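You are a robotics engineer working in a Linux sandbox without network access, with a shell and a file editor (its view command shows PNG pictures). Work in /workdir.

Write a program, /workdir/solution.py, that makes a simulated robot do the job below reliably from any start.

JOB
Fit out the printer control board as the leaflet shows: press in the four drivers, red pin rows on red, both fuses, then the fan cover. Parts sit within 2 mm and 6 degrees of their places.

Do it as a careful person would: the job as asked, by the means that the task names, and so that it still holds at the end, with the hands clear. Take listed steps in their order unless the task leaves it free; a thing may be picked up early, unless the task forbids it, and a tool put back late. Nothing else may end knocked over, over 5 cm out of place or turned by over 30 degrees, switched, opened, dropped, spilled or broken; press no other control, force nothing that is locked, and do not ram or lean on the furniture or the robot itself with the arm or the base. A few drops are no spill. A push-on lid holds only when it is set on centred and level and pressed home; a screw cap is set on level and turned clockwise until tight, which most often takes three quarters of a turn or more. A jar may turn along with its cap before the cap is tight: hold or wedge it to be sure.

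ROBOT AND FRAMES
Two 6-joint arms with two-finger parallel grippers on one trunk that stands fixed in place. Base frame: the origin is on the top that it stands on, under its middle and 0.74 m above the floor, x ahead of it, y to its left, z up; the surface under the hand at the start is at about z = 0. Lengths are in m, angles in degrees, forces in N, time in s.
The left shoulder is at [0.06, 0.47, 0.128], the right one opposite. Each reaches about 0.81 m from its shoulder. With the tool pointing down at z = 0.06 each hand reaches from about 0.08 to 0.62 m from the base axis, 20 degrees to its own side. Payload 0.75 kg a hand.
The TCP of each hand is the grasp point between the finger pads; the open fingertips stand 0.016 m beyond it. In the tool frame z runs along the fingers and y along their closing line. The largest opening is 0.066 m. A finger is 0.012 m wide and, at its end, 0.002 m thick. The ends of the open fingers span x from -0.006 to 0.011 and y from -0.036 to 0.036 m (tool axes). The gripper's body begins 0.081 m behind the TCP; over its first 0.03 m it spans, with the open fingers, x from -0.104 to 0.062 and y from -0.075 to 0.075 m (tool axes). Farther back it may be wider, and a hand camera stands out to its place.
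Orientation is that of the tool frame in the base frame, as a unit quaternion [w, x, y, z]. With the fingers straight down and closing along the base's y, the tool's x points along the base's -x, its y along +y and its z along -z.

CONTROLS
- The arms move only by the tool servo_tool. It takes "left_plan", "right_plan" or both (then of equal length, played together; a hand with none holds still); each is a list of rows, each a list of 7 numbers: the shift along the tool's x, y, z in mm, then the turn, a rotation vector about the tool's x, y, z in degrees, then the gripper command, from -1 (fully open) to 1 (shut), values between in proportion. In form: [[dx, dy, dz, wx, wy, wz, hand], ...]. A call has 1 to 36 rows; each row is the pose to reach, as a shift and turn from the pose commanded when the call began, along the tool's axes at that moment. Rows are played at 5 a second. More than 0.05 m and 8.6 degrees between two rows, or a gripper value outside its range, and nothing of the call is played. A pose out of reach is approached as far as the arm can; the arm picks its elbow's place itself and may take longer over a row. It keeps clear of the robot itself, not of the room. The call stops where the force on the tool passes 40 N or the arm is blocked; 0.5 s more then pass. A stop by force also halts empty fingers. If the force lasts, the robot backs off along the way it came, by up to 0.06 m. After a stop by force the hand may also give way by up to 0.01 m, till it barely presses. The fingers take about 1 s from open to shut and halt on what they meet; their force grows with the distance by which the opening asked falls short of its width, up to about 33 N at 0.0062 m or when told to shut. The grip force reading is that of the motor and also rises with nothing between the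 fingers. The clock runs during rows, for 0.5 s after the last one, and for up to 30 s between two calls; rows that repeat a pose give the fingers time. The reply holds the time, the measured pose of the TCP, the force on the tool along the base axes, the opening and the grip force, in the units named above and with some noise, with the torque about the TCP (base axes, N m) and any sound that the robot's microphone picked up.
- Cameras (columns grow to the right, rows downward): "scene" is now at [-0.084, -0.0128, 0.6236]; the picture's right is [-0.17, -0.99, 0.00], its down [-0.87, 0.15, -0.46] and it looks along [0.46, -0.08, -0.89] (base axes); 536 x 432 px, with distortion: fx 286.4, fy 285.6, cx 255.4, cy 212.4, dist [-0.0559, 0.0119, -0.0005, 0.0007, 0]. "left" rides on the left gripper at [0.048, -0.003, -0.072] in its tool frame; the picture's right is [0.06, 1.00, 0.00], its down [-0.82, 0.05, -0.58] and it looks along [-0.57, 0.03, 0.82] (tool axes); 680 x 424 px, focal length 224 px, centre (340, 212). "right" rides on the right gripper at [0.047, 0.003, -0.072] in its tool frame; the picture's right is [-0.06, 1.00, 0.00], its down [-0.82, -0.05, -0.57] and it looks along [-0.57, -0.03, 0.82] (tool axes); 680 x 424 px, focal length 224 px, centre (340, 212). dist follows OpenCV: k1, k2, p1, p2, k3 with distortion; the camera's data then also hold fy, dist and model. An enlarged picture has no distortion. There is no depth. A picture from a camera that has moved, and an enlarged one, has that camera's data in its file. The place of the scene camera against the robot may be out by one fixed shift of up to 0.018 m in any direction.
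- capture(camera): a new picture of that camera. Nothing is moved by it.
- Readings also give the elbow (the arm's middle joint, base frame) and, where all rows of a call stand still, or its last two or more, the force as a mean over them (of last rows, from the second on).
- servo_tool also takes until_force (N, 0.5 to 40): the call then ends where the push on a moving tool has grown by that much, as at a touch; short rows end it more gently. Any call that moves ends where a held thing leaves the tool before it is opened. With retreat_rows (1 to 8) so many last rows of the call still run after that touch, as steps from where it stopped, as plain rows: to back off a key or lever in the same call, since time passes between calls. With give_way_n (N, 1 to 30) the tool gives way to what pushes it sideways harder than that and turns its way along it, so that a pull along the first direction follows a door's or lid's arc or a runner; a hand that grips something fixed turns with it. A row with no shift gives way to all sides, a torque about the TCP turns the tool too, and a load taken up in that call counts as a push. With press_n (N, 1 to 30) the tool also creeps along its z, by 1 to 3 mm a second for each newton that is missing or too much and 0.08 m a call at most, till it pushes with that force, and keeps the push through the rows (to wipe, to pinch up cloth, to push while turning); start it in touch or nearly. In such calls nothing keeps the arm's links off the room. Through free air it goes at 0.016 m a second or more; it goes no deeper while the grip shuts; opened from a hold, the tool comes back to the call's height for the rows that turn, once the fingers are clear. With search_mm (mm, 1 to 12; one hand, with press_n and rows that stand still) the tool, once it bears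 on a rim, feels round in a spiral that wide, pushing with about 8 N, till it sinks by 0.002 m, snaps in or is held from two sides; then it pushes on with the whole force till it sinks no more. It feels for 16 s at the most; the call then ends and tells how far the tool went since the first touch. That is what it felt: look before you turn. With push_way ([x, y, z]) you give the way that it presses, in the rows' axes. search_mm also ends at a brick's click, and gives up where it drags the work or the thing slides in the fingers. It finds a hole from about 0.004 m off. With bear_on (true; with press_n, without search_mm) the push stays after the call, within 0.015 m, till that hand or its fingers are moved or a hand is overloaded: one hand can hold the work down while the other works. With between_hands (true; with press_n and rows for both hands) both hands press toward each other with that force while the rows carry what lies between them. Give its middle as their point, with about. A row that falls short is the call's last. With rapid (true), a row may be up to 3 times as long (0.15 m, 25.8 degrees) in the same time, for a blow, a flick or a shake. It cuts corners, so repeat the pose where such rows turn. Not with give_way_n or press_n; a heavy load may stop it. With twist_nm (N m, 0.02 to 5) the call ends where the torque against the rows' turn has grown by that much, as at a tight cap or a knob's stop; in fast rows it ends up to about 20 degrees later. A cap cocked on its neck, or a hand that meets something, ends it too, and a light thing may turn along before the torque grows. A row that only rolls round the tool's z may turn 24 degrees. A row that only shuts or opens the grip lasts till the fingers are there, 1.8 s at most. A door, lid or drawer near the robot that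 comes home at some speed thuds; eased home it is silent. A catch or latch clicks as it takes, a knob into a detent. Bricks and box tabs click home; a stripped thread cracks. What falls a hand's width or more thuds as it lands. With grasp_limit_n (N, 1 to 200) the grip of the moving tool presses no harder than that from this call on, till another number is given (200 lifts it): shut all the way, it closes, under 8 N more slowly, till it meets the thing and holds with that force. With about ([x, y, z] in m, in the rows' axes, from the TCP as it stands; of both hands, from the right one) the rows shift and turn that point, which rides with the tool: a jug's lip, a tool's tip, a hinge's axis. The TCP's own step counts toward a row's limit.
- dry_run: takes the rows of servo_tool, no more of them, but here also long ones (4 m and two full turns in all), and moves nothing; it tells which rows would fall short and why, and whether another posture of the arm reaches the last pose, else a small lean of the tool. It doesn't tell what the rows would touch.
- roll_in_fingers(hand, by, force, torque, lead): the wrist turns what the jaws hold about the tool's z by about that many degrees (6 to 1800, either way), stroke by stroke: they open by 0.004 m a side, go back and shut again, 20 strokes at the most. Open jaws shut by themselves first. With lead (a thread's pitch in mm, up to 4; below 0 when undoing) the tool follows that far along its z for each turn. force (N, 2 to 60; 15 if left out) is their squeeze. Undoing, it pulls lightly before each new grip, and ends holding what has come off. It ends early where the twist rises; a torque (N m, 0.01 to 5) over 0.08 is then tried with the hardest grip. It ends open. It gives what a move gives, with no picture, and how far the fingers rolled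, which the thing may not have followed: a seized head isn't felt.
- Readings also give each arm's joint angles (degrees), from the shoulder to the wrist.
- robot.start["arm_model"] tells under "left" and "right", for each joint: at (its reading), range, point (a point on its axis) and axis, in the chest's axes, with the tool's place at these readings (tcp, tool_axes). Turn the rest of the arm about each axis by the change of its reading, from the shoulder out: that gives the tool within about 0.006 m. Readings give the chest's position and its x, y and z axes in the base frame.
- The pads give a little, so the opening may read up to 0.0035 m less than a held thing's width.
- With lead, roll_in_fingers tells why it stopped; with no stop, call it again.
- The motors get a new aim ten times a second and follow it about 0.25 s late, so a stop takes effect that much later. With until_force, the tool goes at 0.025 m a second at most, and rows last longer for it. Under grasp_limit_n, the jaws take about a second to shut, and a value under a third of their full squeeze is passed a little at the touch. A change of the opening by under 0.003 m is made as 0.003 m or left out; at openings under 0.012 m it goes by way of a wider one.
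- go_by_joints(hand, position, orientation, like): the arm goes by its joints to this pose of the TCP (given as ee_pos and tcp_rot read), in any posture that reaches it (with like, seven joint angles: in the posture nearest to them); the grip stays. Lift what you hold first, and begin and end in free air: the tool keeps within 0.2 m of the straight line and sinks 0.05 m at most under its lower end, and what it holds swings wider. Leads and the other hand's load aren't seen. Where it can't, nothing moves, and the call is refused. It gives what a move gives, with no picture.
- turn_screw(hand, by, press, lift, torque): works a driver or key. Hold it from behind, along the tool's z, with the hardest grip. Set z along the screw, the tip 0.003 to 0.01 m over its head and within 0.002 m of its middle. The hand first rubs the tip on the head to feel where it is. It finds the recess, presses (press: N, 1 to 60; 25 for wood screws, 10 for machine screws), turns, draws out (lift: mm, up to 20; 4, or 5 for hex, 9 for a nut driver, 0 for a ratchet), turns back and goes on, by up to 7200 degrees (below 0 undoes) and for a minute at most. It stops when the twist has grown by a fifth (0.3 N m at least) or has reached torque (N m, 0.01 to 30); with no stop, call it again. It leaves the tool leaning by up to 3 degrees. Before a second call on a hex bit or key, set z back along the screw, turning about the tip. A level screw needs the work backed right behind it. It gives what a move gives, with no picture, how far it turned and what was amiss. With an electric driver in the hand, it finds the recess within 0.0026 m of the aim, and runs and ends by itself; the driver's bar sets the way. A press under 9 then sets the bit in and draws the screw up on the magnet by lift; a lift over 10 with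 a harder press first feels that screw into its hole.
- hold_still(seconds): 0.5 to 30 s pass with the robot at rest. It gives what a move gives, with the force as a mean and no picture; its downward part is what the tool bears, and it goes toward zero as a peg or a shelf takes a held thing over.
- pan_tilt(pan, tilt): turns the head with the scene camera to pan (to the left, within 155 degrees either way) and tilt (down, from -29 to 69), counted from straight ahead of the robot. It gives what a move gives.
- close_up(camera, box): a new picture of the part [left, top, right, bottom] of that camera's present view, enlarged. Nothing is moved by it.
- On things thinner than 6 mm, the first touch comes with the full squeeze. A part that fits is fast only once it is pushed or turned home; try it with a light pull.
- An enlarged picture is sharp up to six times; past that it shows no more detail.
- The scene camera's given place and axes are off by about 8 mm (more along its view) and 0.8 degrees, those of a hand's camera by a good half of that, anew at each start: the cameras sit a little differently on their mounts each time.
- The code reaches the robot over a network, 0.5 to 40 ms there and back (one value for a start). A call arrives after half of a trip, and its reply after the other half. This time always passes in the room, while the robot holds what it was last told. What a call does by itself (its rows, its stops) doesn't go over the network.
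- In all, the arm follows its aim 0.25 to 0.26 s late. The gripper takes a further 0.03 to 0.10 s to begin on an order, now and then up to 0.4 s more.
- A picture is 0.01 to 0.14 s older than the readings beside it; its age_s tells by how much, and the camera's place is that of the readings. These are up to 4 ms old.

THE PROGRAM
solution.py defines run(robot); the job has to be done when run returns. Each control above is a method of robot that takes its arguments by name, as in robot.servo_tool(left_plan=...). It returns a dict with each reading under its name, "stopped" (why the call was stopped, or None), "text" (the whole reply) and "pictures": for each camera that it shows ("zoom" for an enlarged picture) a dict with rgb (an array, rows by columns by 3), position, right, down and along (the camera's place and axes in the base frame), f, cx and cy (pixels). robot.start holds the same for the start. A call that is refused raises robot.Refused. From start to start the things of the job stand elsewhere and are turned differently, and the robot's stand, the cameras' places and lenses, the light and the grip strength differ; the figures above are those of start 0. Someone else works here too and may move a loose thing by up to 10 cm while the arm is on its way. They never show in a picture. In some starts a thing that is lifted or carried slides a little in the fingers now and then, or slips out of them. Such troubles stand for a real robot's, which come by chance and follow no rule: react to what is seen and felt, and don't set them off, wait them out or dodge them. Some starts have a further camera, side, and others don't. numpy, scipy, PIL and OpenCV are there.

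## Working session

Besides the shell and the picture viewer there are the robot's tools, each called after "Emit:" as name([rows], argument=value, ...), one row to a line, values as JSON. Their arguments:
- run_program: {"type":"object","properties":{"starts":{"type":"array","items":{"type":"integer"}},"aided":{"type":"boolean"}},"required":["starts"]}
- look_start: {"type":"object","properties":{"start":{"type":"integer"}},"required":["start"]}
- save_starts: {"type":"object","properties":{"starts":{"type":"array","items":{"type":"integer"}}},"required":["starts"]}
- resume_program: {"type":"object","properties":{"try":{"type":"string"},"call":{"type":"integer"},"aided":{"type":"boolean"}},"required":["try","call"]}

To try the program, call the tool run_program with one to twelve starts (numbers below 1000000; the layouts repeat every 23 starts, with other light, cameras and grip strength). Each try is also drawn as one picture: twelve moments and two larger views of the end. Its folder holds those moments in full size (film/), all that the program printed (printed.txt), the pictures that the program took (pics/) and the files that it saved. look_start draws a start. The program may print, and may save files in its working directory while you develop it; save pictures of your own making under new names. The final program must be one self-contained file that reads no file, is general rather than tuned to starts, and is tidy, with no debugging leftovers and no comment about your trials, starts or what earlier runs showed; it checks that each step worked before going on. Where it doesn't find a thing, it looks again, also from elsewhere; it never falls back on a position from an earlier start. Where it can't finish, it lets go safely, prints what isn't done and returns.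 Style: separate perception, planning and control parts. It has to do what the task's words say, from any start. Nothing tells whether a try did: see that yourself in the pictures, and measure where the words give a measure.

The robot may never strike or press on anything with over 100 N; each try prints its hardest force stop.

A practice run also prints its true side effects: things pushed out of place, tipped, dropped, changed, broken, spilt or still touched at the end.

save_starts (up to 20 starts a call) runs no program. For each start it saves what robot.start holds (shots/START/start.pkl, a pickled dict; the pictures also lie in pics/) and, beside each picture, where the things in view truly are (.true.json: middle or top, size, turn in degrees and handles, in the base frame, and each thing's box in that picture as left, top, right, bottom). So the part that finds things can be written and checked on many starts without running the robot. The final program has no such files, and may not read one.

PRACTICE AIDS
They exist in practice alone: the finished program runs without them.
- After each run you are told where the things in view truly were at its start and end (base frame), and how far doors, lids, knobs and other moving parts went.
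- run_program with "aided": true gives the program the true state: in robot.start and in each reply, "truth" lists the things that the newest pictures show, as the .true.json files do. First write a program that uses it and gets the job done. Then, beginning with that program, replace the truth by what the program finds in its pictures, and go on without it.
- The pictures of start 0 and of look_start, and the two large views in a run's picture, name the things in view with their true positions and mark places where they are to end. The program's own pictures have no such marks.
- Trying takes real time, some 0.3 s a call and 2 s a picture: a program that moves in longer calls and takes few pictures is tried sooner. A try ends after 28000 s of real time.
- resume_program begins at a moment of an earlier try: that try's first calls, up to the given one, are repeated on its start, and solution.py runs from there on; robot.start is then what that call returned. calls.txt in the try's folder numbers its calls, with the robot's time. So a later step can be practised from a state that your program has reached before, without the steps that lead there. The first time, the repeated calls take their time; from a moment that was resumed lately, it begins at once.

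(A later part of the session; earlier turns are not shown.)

```bash
cd /workdir && cat src/f_planning.py
```

```text
# ======================================================================================
# Planning: grasps, the moves that bring a part to its seat, and ways through the air
# ======================================================================================

FINGER = np.array([(16, -2.5, 9.4, 2), (8, -6, 11, 4), (-24, -8, 18, 17.5), (-78, -14, 25, 24)])   # z, x range, thickness
BODY = np.array([point for xs, ys, zs in (
    ((-20, 5, 30), range(-75, 76, 15), (-81, -106)),                    # rail
    ((-104, -83, -62, -41), range(-30, 31, 20), (-96, -144)),           # housing
    ((46, 62), (-22, 0, 22), (-70, -98)),                               # camera
    ((-45, 0, 45), (-45, -22, 0, 22, 45), (-130, -165, -200)),          # wrist
) for point in itertools.product(xs, ys, zs)]) * MM
RISE = 45 * MM                                                          # from where a part or a seat is approached
BEST_LEAN = turn(Y, 12)[:, 2]                                           # "down" in the tool frame when seating a part


def finger_points(opening, levels=(16, 12, 8, 3, -3, -10, -17, -24, -40, -58, -78)):
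    points = []
    for z in levels:
        low, high, thick = (np.interp(-z, -FINGER[:, 0], FINGER[:, i]) for i in (1, 2, 3))
        points += [(x, side * (opening / MM / 2 + y), z)
                   for x in (low, (low + high) / 2, high) for y in (0, thick) for side in (-1, 1)]
    return np.array(points) * MM


def transform_all(frames, points):
    return points @ np.swapaxes(frames[..., :3, :3], -1, -2) + frames[..., None, :3, 3]


def clearances(relief, tools, opening):
    """For tool poses: how high the fingers stay over the things on the table, and the gripper's body over all."""
    fingers, body = transform_all(tools, finger_points(opening)), transform_all(tools, BODY)
    ground = relief.under(fingers, relief.fine)
    return (np.where(ground > 0, fingers[..., 2] - ground, 1.0).min(-1),
            (body[..., 2] - relief.under(body, relief.coarse)).min(-1))


def posture_costs(arm, relief, tools, opening):
    """How awkward these tool poses are for an arm: from 0 for easy to infinite."""
    above = tools.copy()
    above[:, 2, 3] += RISE + 15 * MM
    (q, room), (high_q, high_room) = arm.reach(tools), arm.reach(above)
    room = np.minimum(room, high_room)
    usable = (room > 0.09) & (np.abs(q - high_q).max(1) < 0.9) & (np.abs(q[:, 3]) < 2.0) & (tools[:, 2, 2] < -0.52)
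    fingers, body = clearances(relief, tools[usable], opening)
    costs = np.full(len(tools), np.inf)
    costs[usable] = np.where((body < 3 * MM) | (fingers < -10 * MM), np.inf,
                             np.maximum(1 - body / (15 * MM), 0) ** 2 + np.maximum(-fingers, 0) / (2 * MM)
                             + np.maximum(1 - room[usable] / 0.35, 0) ** 2 + 0.3 * (1 + tools[usable, 2, 2]))
    return costs


def floor_of(model, place):
    """The level plane under a part, in its own frame: normal and offset."""
    return (*place[2, :3], (model.shape.corners @ place[2, :3]).min() + 0.5 * MM)


SEAT_FLOOR = (0.0, 0.0, 1.0, 0.5 * MM)


class Grasps:
    """The ways to pinch a part by one grip: from all round the closing line, either way up."""

    def __init__(self, grip):
        self.grip, self.opening = grip, grip.opening * MM
        closing, across = (X, Y) if grip.axis == 0 else (Y, X)
        self.rotations = np.array([axes_from(side * closing, -turn(closing, angle)[:, 2])
                                   for angle in range(0, 360, 4) for side in (-1, 1)])
        self.face = np.array([a * across + h * Z for a in np.linspace(*grip.across, 11)
                              for h in np.linspace(*grip.heights, 11)]) * MM

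    def deepest(self, floors):
        """For each way, the tool's pose in the part's frame that covers most of the face and keeps the fingers
        above the floors; with the area (mm^2) covered."""
        middle, axes = self.face.mean(0), self.rotations
        sideways = np.linspace(-8, 8, 33)[:, None] * MM
        origins = middle - axes @ TIP + sideways[..., None] * axes[:, :, 0]
        corners = np.einsum("kij,pj->kpi", axes, np.vstack([finger_points(width, (16, 8))
                                                            for width in (self.opening, self.grip.width * MM)]))
        depth = np.full(origins.shape[:2], 7 * MM)
        for *normal, offset in [*floors, (*Z, self.grip.lowest * MM)]:
            slack = origins @ normal + (corners @ normal).min(1) - offset
            depth = np.minimum(depth, slack / np.maximum(-axes[:, :, 2] @ normal, 1e-3))
        origins = origins + depth[..., None] * axes[:, :, 2]
        local = np.einsum("skpi,kij->skpj", self.face - origins[:, :, None], axes) / MM
        behind = 16 - local[..., 2]
        inside = np.minimum(behind, np.minimum(local[..., 0] + 1.5 + 0.15 * behind, 9.4 + 0.2 * behind - local[..., 0]))
        area = np.clip(inside + 0.5, 0, 1).mean(2) * np.ptp(self.grip.across) * np.ptp(self.grip.heights)
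        best, ways = (area * (1 - 12 * np.abs(sideways))).argmax(0), np.arange(len(axes))
        tools = np.tile(np.eye(4), (len(axes), 1, 1))
        tools[:, :3, :3], tools[:, :3, 3] = axes, origins[best, ways]
        return tools, area[best, ways]


@dataclass
class Move:
    """One arm takes a thing by one way of one grip and sets it down at the end pose, which may be its seat."""
    arm: object
    thing: Thing
    grasps: Grasps
    way: int
    end: np.ndarray
    seating: bool
    cost: float
    held: np.ndarray = None     # the thing's pose in the tool frame, once it is taken
    imprint: Imprint = None

    @property
    def holding(self):
        return self.arm.command > 0.9 and self.arm.opening > max(self.grasps.grip.width - 5, 1) * MM

    def grasp(self):
        """The tool's pose in the part's frame, for where the part lies now."""
        model = self.thing.model
        floors = [floor_of(model, self.thing.place), SEAT_FLOOR if self.seating else floor_of(model, self.end)]
        return self.grasps.deepest(floors)[0][self.way]


def free_spots(relief, count):
    """Well spread spots on the table with the most room around them."""
    room = cv2.distanceTransform((relief.heights == 0).astype(np.uint8), cv2.DIST_L2, 3) * MM
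    spots = np.array([(x, y, 0) for x in np.arange(0.12, 0.44, 0.01) for y in np.arange(-0.38, 0.26, 0.01)])
    worth = np.minimum(relief.under(spots, room), 0.1)
    chosen = []
    while len(chosen) < count and worth.max() > 28 * MM:
        chosen.append((spots[worth.argmax()], worth.max()))
        worth[np.linalg.norm(spots - chosen[-1][0], axis=1) < 50 * MM] = 0
    return chosen


def stations(model, relief):
    """Where a part can be set down on the way: for each of its landings, its poses and their costs."""
    spots, groups = free_spots(relief, 16), []
    for rest in model.landings:
        places = np.array([model.resting(rest, yaw, spot) for spot, _ in spots for yaw in range(0, 360, 20)])
        costs = np.repeat([0.2 - 2 * room for _, room in spots], 18)
        if spots:
            clear = relief.under(transform_all(places, model.shape.edge_points[::8]), relief.coarse).max(1) == 0
            if clear.any():
                groups.append((places[clear], costs[clear]))
    return groups


def plan_move(thing, arms, relief, seat=None, shun=None, failures=()):
    """The first of the cheapest moves that bring a thing to a seat, or None.

    Without a seat the aim is any station; shun then gives the added cost of its poses.
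    Grasps like those of the failures, earlier moves from the same place, are avoided.
    """
    model = thing.model
    groups = [(thing.place[None], np.zeros(1))] + stations(model, relief)
    floors = [floor_of(model, places[0]) for places, _ in groups]
    if seat is not None:
        groups.append((np.array([seat @ pose(turn(Z, yaw)) for yaw in (0, 180)[:1 + model.symmetric]]), np.zeros(1)))
        floors.append(SEAT_FLOOR)
    options = []
    for rank, grasps in enumerate(map(Grasps, model.grips)):
        pairs = {}
        for a, b in itertools.combinations_with_replacement(range(len(groups)), 2):
            tools, area = grasps.deepest([floors[a], floors[b]])
            pairs[a, b] = pairs[b, a] = np.where(area > 7, 1 + rank + 8 / np.maximum(area, 1), np.inf)
            if a == b:
                pairs[a] = tools
        for arm in arms:
            reach = [posture_costs(arm, relief, (places[:, None] @ pairs[a]).reshape(-1, 4, 4), grasps.opening)
                     .reshape(len(places), -1) + costs[:, None] for a, (places, costs) in enumerate(groups)]
            for failed in failures:
                if failed.grasps.grip == grasps.grip and np.linalg.norm(failed.thing.middle - thing.middle) < 5 * MM:
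                    nearness = np.sum(pairs[0][:, :3, 2] * pairs[0][failed.way, :3, 2], axis=1) - 1
                    reach[0] += (1.5 if failed.arm is arm else 0.7) * np.exp(nearness / 0.03)
            if seat is not None:
                reach[-1] += 6 * (1 + pairs[len(groups) - 1][:, 2, :3] @ BEST_LEAN)
            options.append((arm, grasps, pairs, reach))
    ends = range(1, len(groups))
    to_go = {b: shun(groups[b][0]) if seat is None else np.full(len(groups[b][0]), 0 if b == ends[-1] else np.inf)
             for b in ends}
    for _ in range(2 if seat is not None else 0):
        for a in ends[:-1]:
            for _, _, pairs, reach in options:
                onward = np.min([pairs[a, b] + (reach[b] + to_go[b][:, None]).min(0) for b in ends], axis=0)
                to_go[a] = np.minimum(to_go[a], (reach[a] + onward).min(1))
    moves = []
    for (arm, grasps, pairs, reach), b in itertools.product(options, ends):
        costs = reach[0] + pairs[0, b] + reach[b] + to_go[b][:, None]
        index, way = np.unravel_index(costs.argmin(), costs.shape)
        moves.append(Move(arm, thing, grasps, way, groups[b][0][index], seat is not None and b == ends[-1], costs.min()))
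    best = min(moves, key=lambda move: move.cost, default=None)
    return best if best and np.isfinite(best.cost) else None


def plan_step(scene, arms, model, seat, failures):
    """The next move toward a seat: of a part of this model, or of another one that is in the way. None if none helps."""

    def cheapest(without):
        moves = [plan_move(thing, arms, scene.relief([thing, without]), seat, failures=failures)
                 for thing in scene.of(model)]
        return min(filter(None, moves), key=lambda move: move.cost, default=None)

    def distance(thing, point):
        return np.linalg.norm((apply(thing.place, thing.model.shape.edge_points) - point)[:, :2], axis=1).min()

    def aside(thing, points):
        return plan_move(thing, arms, scene.relief([thing]), failures=failures, shun=lambda places: sum(
            4 * np.maximum(1 - np.linalg.norm(places[:, :3, 3] - point, axis=1) / 0.2, 0) for point in points))

    points = [seat[:3, 3]] + [thing.middle for thing in scene.of(model)]
    others = sorted((thing for thing in scene.loose if thing.model is not model),
                    key=lambda thing: min(distance(thing, point) for point in points))
    for thing in others:
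        if distance(thing, points[0]) < 30 * MM and thing.corners[:, 2].max() > seat[2, 3]:
            return aside(thing, points)
    move = cheapest(None)
    for thing in others[:2] if move is None or move.cost > 7 else []:
        freed = cheapest(thing)
        clearing = aside(thing, points) if freed else None
        if clearing and (move is None or clearing.cost + freed.cost < move.cost):
            return clearing
    return move


def plan_press(arms, relief, seat, top):
    """The arm and the tool pose with which the shut fingertips best bear on the top of a seated part."""
    tools = np.array([seat @ pointing_down([0, 0, top], yaw) @ pose(None, -TIP) for yaw in (0, 180)])
    costs = np.array([posture_costs(arm, relief, tools, 0.0) + 5 * np.linalg.norm(seat[:3, 3] - arm.kinematics.shoulder)
                      for arm in arms])
    if not np.isfinite(costs.min()):
        raise Interrupted("a seat is out of reach")
    arm, tool = np.unravel_index(costs.argmin(), costs.shape)
    return arms[arm], tools[tool]


def plan_way(arm, relief, goal, carried=None):
    """Joint targets that take the hand through free air to a tool pose, as low as is safe; or None.

    carried are points of a held thing in the tool frame.
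    """
    points = np.vstack([finger_points(max(arm.opening, 0)), BODY] + ([] if carried is None else [carried]))

    def room(q):
        spots = apply(arm.kinematics.forward(q + arm.offsets), points)
        return (spots[:, 2] - relief.under(spots, relief.coarse)).min()

    def free(*corners):
        legs = (np.linspace(a, b, int(np.abs(b - a).max() / 0.04) + 2) for a, b in zip(corners, corners[1:]))
        return all(room(q) > needed and arm.overhang(q) < allowed for leg in legs for q in leg)

    def exits(tool, q, height, steps):
        vias = (arm.reach(shifted(tool, step + Z * max(height - tool[2, 3], 0))) for step in steps)
        return [via for via, reach in vias if reach > 0.02 and free(q, via)] or [q]

    first, last = arm.q, arm.joints_for(goal)
    needed = min(20 * MM, room(first) - 2 * MM, room(last) - 2 * MM)
    allowed = max(arm.overhang(first), arm.overhang(last), 0) + 8 * MM
    home = arm.joints_for(pointing_down([0.26, arm.outward * 0.22, 0.22]))
    sidesteps = [0 * X] + [turn(Z, yaw)[:, 0] * length for length in (0.05, 0.12) for yaw in range(0, 360, 45)]
    for steps, detour, height in itertools.product((sidesteps[:1], sidesteps), ([], [home]), (0, 0.08, 0.11, 0.14, 0.18, 0.23)):
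        for out, back in itertools.product(exits(arm.tool, first, height, steps), exits(goal, last, height, steps)):
            if free(out, *detour, back):
                return [out, *detour, back, last]
    return None
```

```bash
cd /workdir && cat src/h_control.py
```

```text
# ======================================================================================
# Control: moves of a soft arm with friction in its joints
# ======================================================================================

def quaternion(frame):
    return np.roll(Rotation.from_matrix(frame[:3, :3]).as_quat(), 1).tolist()


class Arm:
    """One arm and its gripper. Poses are true ones: the joint readings with their calibrated offsets."""

    STIFFNESS = np.array([43.0, 265.0, 227.0, 14.0, 37.0, 10.0])      # N m per radian
    JITTER = np.radians([0.06, 0.10, 0.15, 0.09, 0.15, 0.13])         # scatter of a joint after a move
    SHOULDER = np.array([0, 1, 0, 0, 0, 0])
    WIDEST = 66 * MM

    def __init__(self, robot, side):
        self.robot, self.side = robot, side
        self.outward = 1 if side == "left" else -1
        self.kinematics = Kinematics(robot.start["arm_model"][side], np.array(robot.start["chest position"]))
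        self.offsets = np.zeros(6)
        self.bias = np.zeros((2, 6))
        self.elbow_room = 0.075       # how far outward of the shoulder the upper arm may lean
        self.command = -1.0
        self.aim = None
        self.snaps = 0                # how often a part was heard to snap home
        self.take(robot.start)

    def take(self, reply):
        """Keeps the readings of a reply."""
        self.reply = reply
        self.snaps += "snap" in (reply.get("heard") or "")
        w, x, y, z = reply[self.side + "_tcp_rot"]
        self.read_tool = pose(Rotation.from_quat([x, y, z, w]).as_matrix(), reply[self.side + "_ee_pos"])
        self.q = self.kinematics.refine(self.kinematics.from_reading(reply[self.side + "_joint angles"]),
                                        self.read_tool)
        self.opening = reply[self.side + "_opening"]
        self.force = np.array(reply[self.side + "_wrist_force"])

    @property
    def tool(self):
        return self.kinematics.forward(self.q + self.offsets)

    def overhang(self, q):
        """How much farther outward than is safe the top of the upper arm leans."""
        return self.outward * self.kinematics.upper * np.sin(q[..., 1]) * np.sin(q[..., 0]) - self.elbow_room

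    def reach(self, tools):
        """Joint angles for tool poses and the room (radians) left to the joints' limits and to the wall."""
        q, room = self.kinematics.solve(tools)
        return q - self.offsets, np.minimum(room, 0.1 - 6 * self.overhang(q))

    def joints_for(self, tool):
        q, room = self.kinematics.solve(tool)
        if room < -0.04:
            raise Interrupted("a pose is out of reach")
        return q - self.offsets

    def lag(self, q, directions):
        """How far each joint comes to rest from its aim after moving in a direction (0: at ease, mid-band)."""
        tool, points, axes = self.kinematics.chain(q)
        load = sum(np.sum(np.cross(point - points, -weight * Z) * axes, 1) * (np.arange(6) < joints)
                   for point, weight, joints in ((points[2], 8.6, 2), (points[3], 8.2, 3), (tool[:3, 3], 4.2, 6)))
        middle = np.array([0.02, 0.15, 0.32, -0.02, 0.05, 0.0]) + load * [0, 0.16, 0, 0.5, 0.2, 0]
        half = np.array([0.17, 0.77, 0.50, 0.21, 0.32, 0.16]) + np.abs(load) * [0, 0.06, 0, 0, 0, 0]
        learnt = np.where(directions > 0, self.bias[0], np.where(directions < 0, self.bias[1], self.bias.mean(0)))
        return np.radians(middle - directions * half) + learnt

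    def learn(self, target, directions):
        """Slowly adapts the friction model to joints that came to rest near a target."""
        miss = np.clip(self.q - target, -0.004, 0.004)
        self.bias = np.clip(self.bias + 0.08 * miss * [directions > 0, directions < 0], -0.012, 0.012)

    def synchronise(self):
        """Makes the commanded pose known again. The hand has to be in free air."""
        aim = self.q - self.lag(self.q, np.zeros(6))
        tool = self.kinematics.forward(aim)
        self.take(self.robot.go_by_joints(hand=self.side, position=tool[:3, 3].tolist(), orientation=quaternion(tool),
                                          like=self.kinematics.to_reading(aim)))
        self.aim = aim

    def servo(self, rows):
        self.take(self.robot.servo_tool(**{self.side + "_plan": rows}))
        return self.reply["stopped"]

    def play(self, aims):
        """Sends joint aims as rows, with rows put in between where they lie too far apart."""
        if self.aim is None:
            self.synchronise()
        dense = [self.aim]
        for aim in aims:
            speeds = [self.kinematics.jacobian(q) @ (aim - dense[-1]) for q in np.linspace(dense[-1], aim, 5)]
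            distance, angle = np.linalg.norm(np.reshape(speeds, (5, 2, 3)), axis=2).max(0)
            count = int(max(distance / 0.04, angle / 0.13, np.abs(aim - dense[-1]).max() / 0.16)) + 1
            dense += list(np.linspace(dense[-1], aim, count + 1)[1:])
        for first in range(1, len(dense), 36):
            origin = inverse(self.kinematics.forward(self.aim))
            steps = [origin @ self.kinematics.forward(aim) for aim in dense[first:first + 36]]
            stopped = self.servo([[*(step[:3, 3] / MM).tolist(), *np.degrees(rotvec(step)).tolist(), self.command]
                                  for step in steps])
            self.aim = dense[first + len(steps) - 1]
            if stopped:
                self.recover()
                raise Interrupted(f"the {self.side} arm stopped: {stopped}")

    def recover(self):
        """After a stop, rises clear of what was touched."""
        up = self.read_tool[2, :3]
        for _ in range(3):
            height = self.read_tool[2, 3]
            self.servo([[*(up * rise).tolist(), 0, 0, 0, self.command] for rise in (10, 20, 35, 50)])
            if self.read_tool[2, 3] > height + 15 * MM:
                break
        self.aim = None
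        self.synchronise()

    def follow(self, targets):
        """Goes through joint targets, with each joint's aim led by its friction."""
        aims, resting, directions = [], self.q, np.zeros(6)
        for target in targets:
            driven = np.abs(target - resting) > 0.7 * self.JITTER
            directions = np.where(driven, np.sign(target - resting), directions)
            if not aims:
                aims.append(resting - self.lag(resting, 0.8 * directions))
            resting = np.where(driven, target, resting)
            aims.append(resting - self.lag(resting, directions))
        self.play(aims + aims[-1:])
        self.learn(resting, directions)

    def line(self, goal, step=8 * MM):
        start = self.tool
        distance, angle = gap(start, goal)
        count = int(max(distance / step, angle / 5)) + 1
        self.follow([self.joints_for(blend(start, goal, (i + 1) / count)) for i in range(count)])

    def swung(self, q, point, height):
        """These joint angles with the shoulder turned so that a point of the tool is at a height."""
        for _ in range(2):
            spot = apply(self.kinematics.forward(q + self.offsets), point)
            q = q + self.SHOULDER * (spot[2] - height) / np.linalg.norm((spot - self.kinematics.shoulder)[:2])
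        return q

    def nudge(self, target, extra=0.0):
        """Drives only the joints whose target differs from their angle; the rest are left at ease."""
        directions = np.sign(target - self.q)
        self.play([target - self.lag(target, directions) + directions * extra])

    def hover(self, goal, point, rise, step=8 * MM):
        """Goes straight to where a swing of the shoulder alone lowers a point of the tool by rise to the goal."""
        q = self.swung(self.joints_for(goal), point, apply(goal, point)[2] + rise)
        self.line(self.kinematics.forward(q + self.offsets), step)

    def line_up(self, goal, point, tolerance, turn_tolerance=0.6, tries=7):
        """From a hover, nudges as few joints as will do until that swing would meet the goal. Returns the miss.

        Every move scatters a little, while a joint that is left at ease stays where it is.
        """
        wanted = apply(goal, point)
        weights = 1 / np.array([tolerance] * 3 + [math.radians(turn_tolerance)] * 3)
        extra = -0.6 * self.JITTER
        for remaining in range(tries, -1, -1):
            tool, points, axes = self.kinematics.chain(self.swung(self.q, point, wanted[2]) + self.offsets)
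            spot = apply(tool, point)
            miss = weights * np.concatenate([wanted - spot, rotvec(goal @ inverse(tool))])
            if max(np.linalg.norm(miss[:3]), np.abs(miss[3:]).max()) < 1 or not remaining:
                return float(np.linalg.norm(wanted - spot))
            jacobian = weights[:, None] * np.vstack([np.cross(axes, spot - points).T, axes.T])
            scatter = np.sum((jacobian * self.JITTER) ** 2, axis=0) * (1 - self.SHOULDER)
            choices = []
            for chosen in list(itertools.product((0, 1), repeat=5))[1:]:
                used = np.insert(chosen, 1, 1)
                change = np.linalg.lstsq(jacobian * used, miss, rcond=1e-6)[0] * used
                choices.append((np.sum((jacobian @ change - miss) ** 2) + 0.4 * scatter @ used, change))
            before = self.q
            target = before + min(choices, key=lambda choice: choice[0])[1] * (1 - self.SHOULDER)
            if apply(self.kinematics.forward(target + self.offsets), point)[2] < wanted[2] + 0.5 * MM:
                target = self.swung(target, point, wanted[2] + 2 * MM)
            self.nudge(target, extra)
            stuck = np.abs(self.q - before) < 0.4 * np.abs(target - before)
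            extra = np.where(stuck, extra + 0.5 * self.JITTER, -0.6 * self.JITTER)

    def height(self, point):
        return apply(self.tool, point)[2]

    def feel_down(self, point, height, step=2 * MM, patience=1.0):
        """Sinks a point, with the shoulder alone, till it is at a height or is held up by more than friction."""
        q, level = self.q, self.height(point)
        radius = np.linalg.norm((apply(self.tool, point) - self.kinematics.shoulder)[:2])
        slack, margin = 0.005 * radius, patience * max(0.0055 * radius, 2.2 * MM)
        while height + 0.4 * MM < (before := self.height(point)) < level + slack + margin:
            level -= np.clip(before - height, 1 * MM, max(step, 0.004 * radius))
            target = self.swung(q, point, level)
            self.play([target - self.lag(target, self.SHOULDER)])
            if before - self.height(point) > 0.7 * step:
                slack = max(self.height(point) - level, 0.002 * radius)

    def relax(self):
        """Puts each joint's aim where the joint neither creeps nor is easily jogged."""
        self.play([self.q - self.lag(self.q, np.zeros(6))])

    def grip(self, opening):
        """Opens the fingers to a width; 0 shuts them with the full squeeze."""
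        self.relax()
        self.command = float(np.clip(1 - 2 * opening / self.WIDEST, -1, 1))
        self.play([self.aim, self.aim])

    def lean(self, q, point, force, rows=1):
        """Aims so that, resting at q, a point of the tool bears down with a force."""
        tool, points, axes = self.kinematics.chain(q + self.offsets)
        torques = np.cross(axes, apply(tool, point) - points) @ (-force * Z)
        aim = q + torques / self.STIFFNESS - self.lag(q, np.clip(torques / self.STIFFNESS / 0.004, -1, 1))
        self.play(list(np.linspace(self.aim, aim, rows + 1)[1:]))
```

```bash
cd /workdir && cat src/i_job.py
```

```text
# ======================================================================================
# Control: the job
# ======================================================================================

TROUBLES = 6      # how often a step may go wrong before it is given up


class Job:
    def __init__(self, robot):
        self.robot = robot
        self.arms = [Arm(robot, side) for side in ("right", "left")]
        self.eyes = {arm: Eye(robot, arm) for arm in self.arms}
        self.calibration = Calibration(list(self.eyes.values()))
        self.scene = None
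        self.working = None       # the arm that is over the table
        self.carrying = None      # the move whose thing is in the fingers
        self.upset = True         # whether the table has to be looked over anew
        self.failures = []        # moves whose grasp did not hold
        self.misses = 0           # how often a part that was needed has not been found
        self.last_site = 0 * Z    # where a part was last worked on

    # ---- getting about -----------------------------------------------------------------

    def park(self, arm):
        self.travel(arm, pointing_down([0.27, arm.outward * 0.42, 0.2]), switch=False)

    def travel(self, arm, goal, carried=None, switch=True):
        """Takes a hand through free air to a pose, once the other arm is out of the way."""
        if switch and self.working is not arm:
            if self.working:
                self.park(self.working)
            self.working = arm
        way = plan_way(arm, self.scene.relief(), goal, carried) if self.scene else [arm.joints_for(goal)]
        if way is None:
            raise Interrupted("no free way")
        arm.follow(way)

    def view_from(self, arm, tool):
        """A view from a tool pose, or None if the arm cannot get there."""
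        if arm.reach(tool)[1] < 0.07:
            return None
        if self.scene and min(clearances(self.scene.relief(), tool, arm.WIDEST)) < 20 * MM:
            return None
        self.travel(arm, tool)
        return self.eyes[arm].look()

    # ---- finding things ----------------------------------------------------------------

    def calibrate(self):
        """Finds the board and, from several views of it and of the fingers, each arm's true posture."""
        for arm in self.arms:
            self.park(arm)
        for arm, eye in self.eyes.items():
            side, calibration = arm.outward, self.calibration
            for x, y, yaw in ((0.29, 0.03, 90), (0.29, 0.14, 90), (0.3, 0.08, 0), (0.2, 0.08, 30), (0.38, 0.08, 150)):
                view = self.view_from(arm, pointing_down([x, side * y, 0.2], -side * yaw))
                fit = view and (search_board(view) if calibration.board is None
                                else sight_board(view, calibration.board, 45 * MM))
                if fit:
                    calibration.add(eye, view.q, BOARD, fit)
                    break
            else:
                raise Interrupted("the board was not found")
            sightings = 0
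            for x, y, yaw in ((0.16, 0.2, 60), (0.2, 0.28, 60), (0.24, 0.2, 90), (0.2, 0.14, 120), (0.34, 0.2, 45)):
                view = self.view_from(arm, pointing_down([x, side * y, 0.12], -side * yaw, -20))
                shape, fit = sight_fingers(view)
                if fit.quality > 0.5:
                    calibration.add(eye, None, shape, fit)
                    sightings += 1 if fit.quality > 0.7 else 0.5
                if sightings >= 1.5:
                    break
            for yaw, tilt in ((90, 35), (135, 0), (180, -35), (180, 20), (45, 10), (0, 30), (-45, -30), (-90, -40)):
                view = self.view_from(arm, eye.aimed_at(calibration.board[:3, 3], 0.22, -side * yaw, tilt))
                fit = view and sight_board(view, calibration.board, 25 * MM)
                if fit:
                    calibration.add(eye, view.q, BOARD, fit)
        self.scene = Scene(self.calibration.board, robot_blocks([arm.kinematics.shoulder for arm in self.arms]))

    def survey(self):
        """Looks over the table for the loose parts and for whatever else stands there."""
        scene, views = self.scene, []
        scene.loose, scene.doubtful = [], []
        for arm in sorted(self.arms, key=lambda arm: arm is not self.working):
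            rows = (-0.02, 0.12, 0.26) if arm.outward > 0 else (-0.14, -0.27, -0.4)
            outlooks = ([(0.29, y, -arm.outward * 90, -10) for y in rows]
                        + [(0.4, rows[1], 0, -10), (0.3, rows[1], 0, -25), (0.17, rows[0], 0, -25)])
            for x, y, yaw, tilt in outlooks:
                view = self.view_from(arm, pointing_down([x, y, 0.19], yaw, tilt))
                if view:
                    scene.take_in(view)
                    views.append(view)
        scene.clutter = Relief.carve(views, scene.blocks())
        for arm in self.arms:
            arm.elbow_room = max(scene.bench_edge(arm.outward) - abs(arm.kinematics.shoulder[1]) - 0.025, 0.075)
        if scene.missing():
            for large in (True, False):
                self.search(large)
            scene.clutter = Relief.carve(views, scene.blocks())

    def views_of(self, spot, distance, count):
        """Views of a spot from different sides, by the nearer arm first; each survey begins on another side."""
        sides = np.roll([(90, -15), (0, -20), (180, -20), (-90, -30), (45, 20)], -self.misses, axis=0)
        arms = sorted(self.arms, key=lambda arm: np.linalg.norm(arm.kinematics.shoulder - spot))
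        views = (self.view_from(arm, self.eyes[arm].aimed_at(spot, distance, -arm.outward * yaw, tilt))
                 for arm in arms for yaw, tilt in sides)
        return itertools.islice(filter(None, views), count)

    def search(self, large):
        """Looks closely at the board and at all that the survey left in doubt, till no part of a size is missing."""
        scene = self.scene
        sites = [[spot] for spot in scene.doubts(large)]
        sites.insert(0 if scene.over_board(self.last_site, 30 * MM) else 2, scene.board_spots(large))
        for spots in sites:
            middle = np.mean(spots, axis=0)
            views = self.views_of(middle, 0.24 if large else 0.15 if len(spots) == 1 else 0.18, 2)
            while any(model.large == large for model in scene.missing()) and (view := next(views, None)):
                note('doubt', middle * 1000)
                if middle[2] > 0:
                    scene.examine_seats(view, large)
                nearest = sorted(spots, key=lambda spot: np.linalg.norm(spot - self.last_site))
                if any([scene.examine(view, spot, large, any_pose=True) for spot in nearest]):
                    break

    def find_again(self, view, thing, leeway, prior=belief(20, 15)):
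        """Updates a loose thing's pose from a view."""
        self.last_site = thing.middle
        place = track(self.scene.screened(view), thing.model, thing.place, leeway, prior)
        if place is None:
            raise Interrupted(f"the {thing.model.name} is not where it was")
        thing.place = settled(thing.model, place, view.camera)

    def true_seat(self, view, seat):
        """A seat as a view of the board shows it, which evens out what the calibration left over."""
        board = self.scene.board
        pictures = [view.enlarge(apply(board, BOARD.corners)), view.enlarge(seat[:3, 3], 25 * MM)]
        fit = view.fit(BOARD, board, pictures, (3, 2, 1.5, 1, 0.6, 0.5), belief(1.0, 0.4))
        seen = view.camera @ fit.place @ inverse(board) @ seat
        note('board', round(fit.quality, 2), fit.count, (seen[:3, 3] - seat[:3, 3]) * 1000, np.degrees(rotvec(seen @ inverse(seat))))
        keep(view, BOARD, fit.place, pictures[1], 'seat')
        return seen if fit.quality > 0.5 and fit.count > 60 else seat

    # ---- handling ----------------------------------------------------------------------

    def approach(self, move):
        """From above the grasp, finds the thing anew. Returns whether it lay about where it was thought to."""
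        arm, thing, before = move.arm, move.thing, move.thing.place
        self.travel(arm, shifted(thing.place @ move.grasp(), Z * RISE))
        self.find_again(self.eyes[arm].look(), thing, 14 * MM)
        distance, angle = gap(before, thing.place)
        note('again', distance * 1000, angle)
        return distance < 10 * MM and angle < 8

    def pick(self, move):
        """Takes the thing and lifts it. Returns whether the fingers got round it."""
        arm, thing, axis = move.arm, move.thing, move.grasps.grip.axis
        goal = thing.place @ move.grasp()
        corner = min(finger_points(0, (16,)), key=lambda point: goal[2, :3] @ point) * [1, 0, 1]
        arm.grip(move.grasps.opening)
        arm.hover(goal, corner, 6 * MM)
        arm.line_up(goal, corner, 0.6 * MM, 1.5, 4)
        level = apply(goal, corner)[2]
        flat = np.ptp(thing.corners[:, 2]) < 11 * MM and level < thing.corners[:, 2].min() + 1.5 * MM
        arm.feel_down(corner, level - 3 * MM * flat, 2 * MM, 1.3)
        miss = apply(inverse(goal) @ arm.tool, corner) - corner
        if abs(miss[0]) > 3.5 * MM or miss[2] < -2.5 * MM:
            note('PICK STALLED', miss * 1000)
            self.failures.append(move)
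            arm.relax()
            arm.line(shifted(arm.tool, Z * RISE), 5 * MM)
            arm.grip(arm.WIDEST)
            return False
        move.imprint = Imprint(self.scene.screened(self.eyes[arm].look()), thing)
        arm.grip(0)
        note('pick miss', (apply(arm.tool, corner) - apply(goal, corner)) * 1000, 'opening', arm.opening)
        held = inverse(arm.tool) @ thing.place
        middle = apply(held, move.grasps.face.mean(0))
        move.held = pose(align(held[:3, axis] * np.sign(held[1, axis]), Y), middle * [1, 0, 1]) @ shifted(held, -middle)
        self.scene.loose.remove(thing)
        self.carrying, thing.snapped = move, False
        arm.line(shifted(arm.tool, Z * RISE))
        return True

    def check_hold(self, move):
        """Makes sure that the thing is in the fingers and sees whether it has slid. Returns the view."""
        arm, model = move.arm, move.thing.model
        if not move.holding:
            self.failures.append(move)
            raise Interrupted(f"the {model.name} is not in the fingers")
        view = self.eyes[arm].look()
        now, agreement = move.imprint.locate(view, move.held)
        note('held', arm.opening, agreement, (apply(now, model.shape.middle) - apply(move.held, model.shape.middle)) * 1000, np.degrees(rotvec(now @ inverse(move.held))))
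        if agreement > 0.45:
            move.held = now
        elif move.seating:
            raise Interrupted(f"the {model.name} is not seen in the fingers")
        return view.past(model.shape, view.tool @ move.held)

    def bring(self, move, place):
        """Carries the held thing to above a pose."""
        self.last_site = place[:3, 3]
        self.travel(move.arm, shifted(place @ inverse(move.held), Z * RISE),
                    apply(move.held, move.thing.model.shape.corners))

    def let_go(self, move):
        arm, thing = move.arm, move.thing
        thing.place = arm.tool @ move.held
        self.scene.loose.append(thing)
        self.carrying = None
        arm.grip(move.grasps.opening)
        arm.line(shifted(arm.tool, Z * RISE), 5 * MM)
        arm.grip(arm.WIDEST)

    def set_down(self, move, place):
        """Lowers the held thing, from above a pose, till it rests, and lets go."""
        arm, point = move.arm, apply(move.held, move.thing.model.shape.middle)
        goal = place @ inverse(move.held)
        arm.hover(goal, point, 7 * MM)
        arm.feel_down(point, apply(goal, point)[2] - 4 * MM)
        note('down', (apply(arm.tool, point) - apply(goal, point)) * 1000)
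        self.let_go(move)
        thing = move.thing
        if thing.corners[:, 2].min() < 3 * MM:
            thing.place = thing.model.resting(thing.model.nearest_rest(thing.place), 0, thing.middle * [1, 1, 0])

    def insert(self, move):
        """Feels the held thing into its seat, as far as it goes with a light push, and lets go."""
        arm, model = move.arm, move.thing.model
        for offset in np.array([(0, 0, 0), (0, 0, 0), (1.2, 0, 0), (-1.2, 0, 0), (0, 1, 0), (0, -1, 0)]) * MM:
            for rise in (5 * MM, 3 * MM):
                seat = self.true_seat(self.check_hold(move), move.end)
                entry = seat @ pose(None, offset + Z * (model.lead_in - 1 * MM)) @ inverse(move.held)
                if min(clearances(self.scene.relief(), seat @ inverse(move.held), move.grasps.opening)) < -3 * MM:
                    raise Interrupted(f"the {model.name} has slid too far in the fingers")
                point = apply(move.held, [0, 0, -model.lead_in])
                if arm.height(point) > seat[2, 3] + 8 * MM:
                    arm.hover(entry, point, 4.5 * MM, 5 * MM)
                miss = arm.line_up(entry, point, 0.3 * MM if rise < 4 * MM else 0.8 * MM)
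            bottom, snaps = seat[2, 3] - model.lead_in, arm.snaps
            arm.feel_down(point, bottom + model.catch - 1 * MM, 1.5 * MM, 1.2)
            rep = lambda: apply(inverse(seat) @ arm.tool, point) * 1000 + Z * model.lead_in * 1000
            steps = [rep()]
            for force in (3, 5, 7):
                if arm.height(point) > bottom + model.catch:
                    arm.lean(arm.q, point, force)
                    steps.append(rep())
            note('insert', offset * 1000, miss * 1000, *steps, arm.reply.get('heard'))
            if arm.height(point) < bottom + 4.7 * MM:
                move.thing.snapped = arm.snaps > snaps
                self.let_go(move)
                move.thing.place = shifted(move.end, Z * (0 if move.thing.snapped else 2 * MM))
                return
            snap(self, arm, f'in{arm.reply["t"]:.0f}')
            arm.relax()
            arm.line(shifted(arm.tool, Z * 30 * MM), 5 * MM)
        raise Interrupted(f"the {model.name} does not go in")

    def press(self, thing, seat):
        """Presses home a thing that stands in its seat. Returns whether it went home."""
        model = thing.model
        arm, goal = plan_press(self.arms, self.scene.relief([thing]), seat, model.shape.corners[:, 2].max())
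        self.travel(arm, shifted(goal, Z * RISE))
        view = self.eyes[arm].look()
        self.find_again(view, thing, 4 * MM, UPRIGHT)
        seen = self.true_seat(view.past(model.shape, thing.place), seat)
        P = inverse(seen) @ thing.place
        note('stands', P[:3, 3] * 1000, np.degrees(rotvec(P)))
        if not stands_in(thing, seen):
            return False
        goal = shifted(goal, seen[:3, 3] - seat[:3, 3])
        home = apply(goal, TIP)[2]
        arm.grip(0)
        arm.hover(shifted(goal, Z * 2 * MM), TIP, 6 * MM)
        arm.line_up(shifted(goal, Z * 2 * MM), TIP, 0.8 * MM, 2.0, 3)
        snaps = arm.snaps
        arm.feel_down(TIP, home - 3 * MM)
        q, steps = arm.q, [round((arm.height(TIP) - home) * 1000, 2)]
        for force in range(7, 32, 3):
            arm.lean(q, TIP, force)
            steps.append(round((arm.height(TIP) - home) * 1000, 2))
            done, thing.snapped = thing.snapped, thing.snapped or arm.snaps > snaps
            if done and force > 15 or np.linalg.norm(arm.force) > 35:
                break
        left = arm.height(TIP) - home
        note('press', [float(x) for x in steps], force, thing.snapped, arm.force, (apply(arm.tool, TIP) - apply(goal, TIP)) * 1000)
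        arm.lean(q, TIP, 0, 3)
        arm.line(shifted(arm.tool, Z * RISE))
        arm.grip(arm.WIDEST)
        view = self.eyes[arm].look()
        self.find_again(view, thing, 4 * MM, UPRIGHT)
        P = inverse(seen) @ thing.place
        note('after', P[:3, 3] * 1000, np.degrees(rotvec(P)))
        return stands_in(thing, seen) and left < (1.2 if thing.snapped else 0.5) * MM

    def put_back(self):
        """Sets down what is still held where it came from, and opens the hands."""
        move = self.carrying
        if move and move.holding:
            self.bring(move, move.thing.place)
            self.set_down(move, move.thing.place)
        self.carrying = None
        for arm in self.arms:
            arm.grip(arm.WIDEST)

    def recover(self):
        """Gets back to empty hands and a known table."""
        self.put_back()
        if self.scene is None:
            self.calibrate()
        self.survey()
        self.upset = False
        note('survey', [m.name for m in self.scene.missing()], ' '.join(tell(t) for t in self.scene.loose))

    # ---- the steps ---------------------------------------------------------------------

    def shift(self, move):
        """Carries out a move, unless the thing turns out to lie otherwise than planned for."""
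        note(tell(move.thing), tellm(move))
        if not (self.approach(move) and self.pick(move)):
            return
        self.check_hold(move)
        self.bring(move, move.end)
        if move.seating:
            self.insert(move)
        else:
            self.check_hold(move)
            self.set_down(move, move.end)

    def advance(self, model, seat):
        """Takes the next action toward seating a part. Returns whether it is home."""
        scene = self.scene
        if not scene.of(model):
            self.misses += 1
            save_scene(self)
            raise Interrupted(f"the {model.name} was not found")
        for thing in scene.of(model):
            if stands_in(thing, seat):
                if not self.press(thing, seat):
                    return False
                scene.loose.remove(thing)
                scene.seated.append(Thing(model, seat))
                return True
        move = plan_step(scene, self.arms, model, seat, self.failures)
        if move is None:
            save_scene(self)
            raise Interrupted(f"the {model.name} cannot be reached")
        self.shift(move)
        return False

    def fit(self, model, seat):
        """Works on one step till it is done, or has gone wrong too often. Returns whether it is done."""
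        troubles = 0
        for _ in range(30):
            try:
                if self.upset:
                    self.recover()
                if self.advance(model, self.scene.board @ seat):
                    return True
            except (Interrupted, self.robot.Refused) as trouble:
                print(f"Looking again: {trouble}")
                note('TROUBLE', self.working.reply['t'], trouble); self.scene and save_scene(self)
                self.upset, troubles = True, troubles + 1
                if troubles > TROUBLES:
                    break
        return False

    def withdraw(self):
        """Leaves both hands empty and clear of the work."""
        for action in (self.put_back, *(functools.partial(self.park, arm) for arm in self.arms)):
            try:
                action()
            except (Interrupted, self.robot.Refused) as trouble:
                print(f"While withdrawing: {trouble}")


def run(robot):
    job, steps = Job(robot), list(STEPS)
    while steps and job.fit(*steps[0][1:]):
        note('DONE', steps[0][0], job.working.reply['t'])
        steps.pop(0)
    job.withdraw()
    print("Not done: " + ", ".join(label for label, _, _ in steps) if steps else "All parts are pressed home.")
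```

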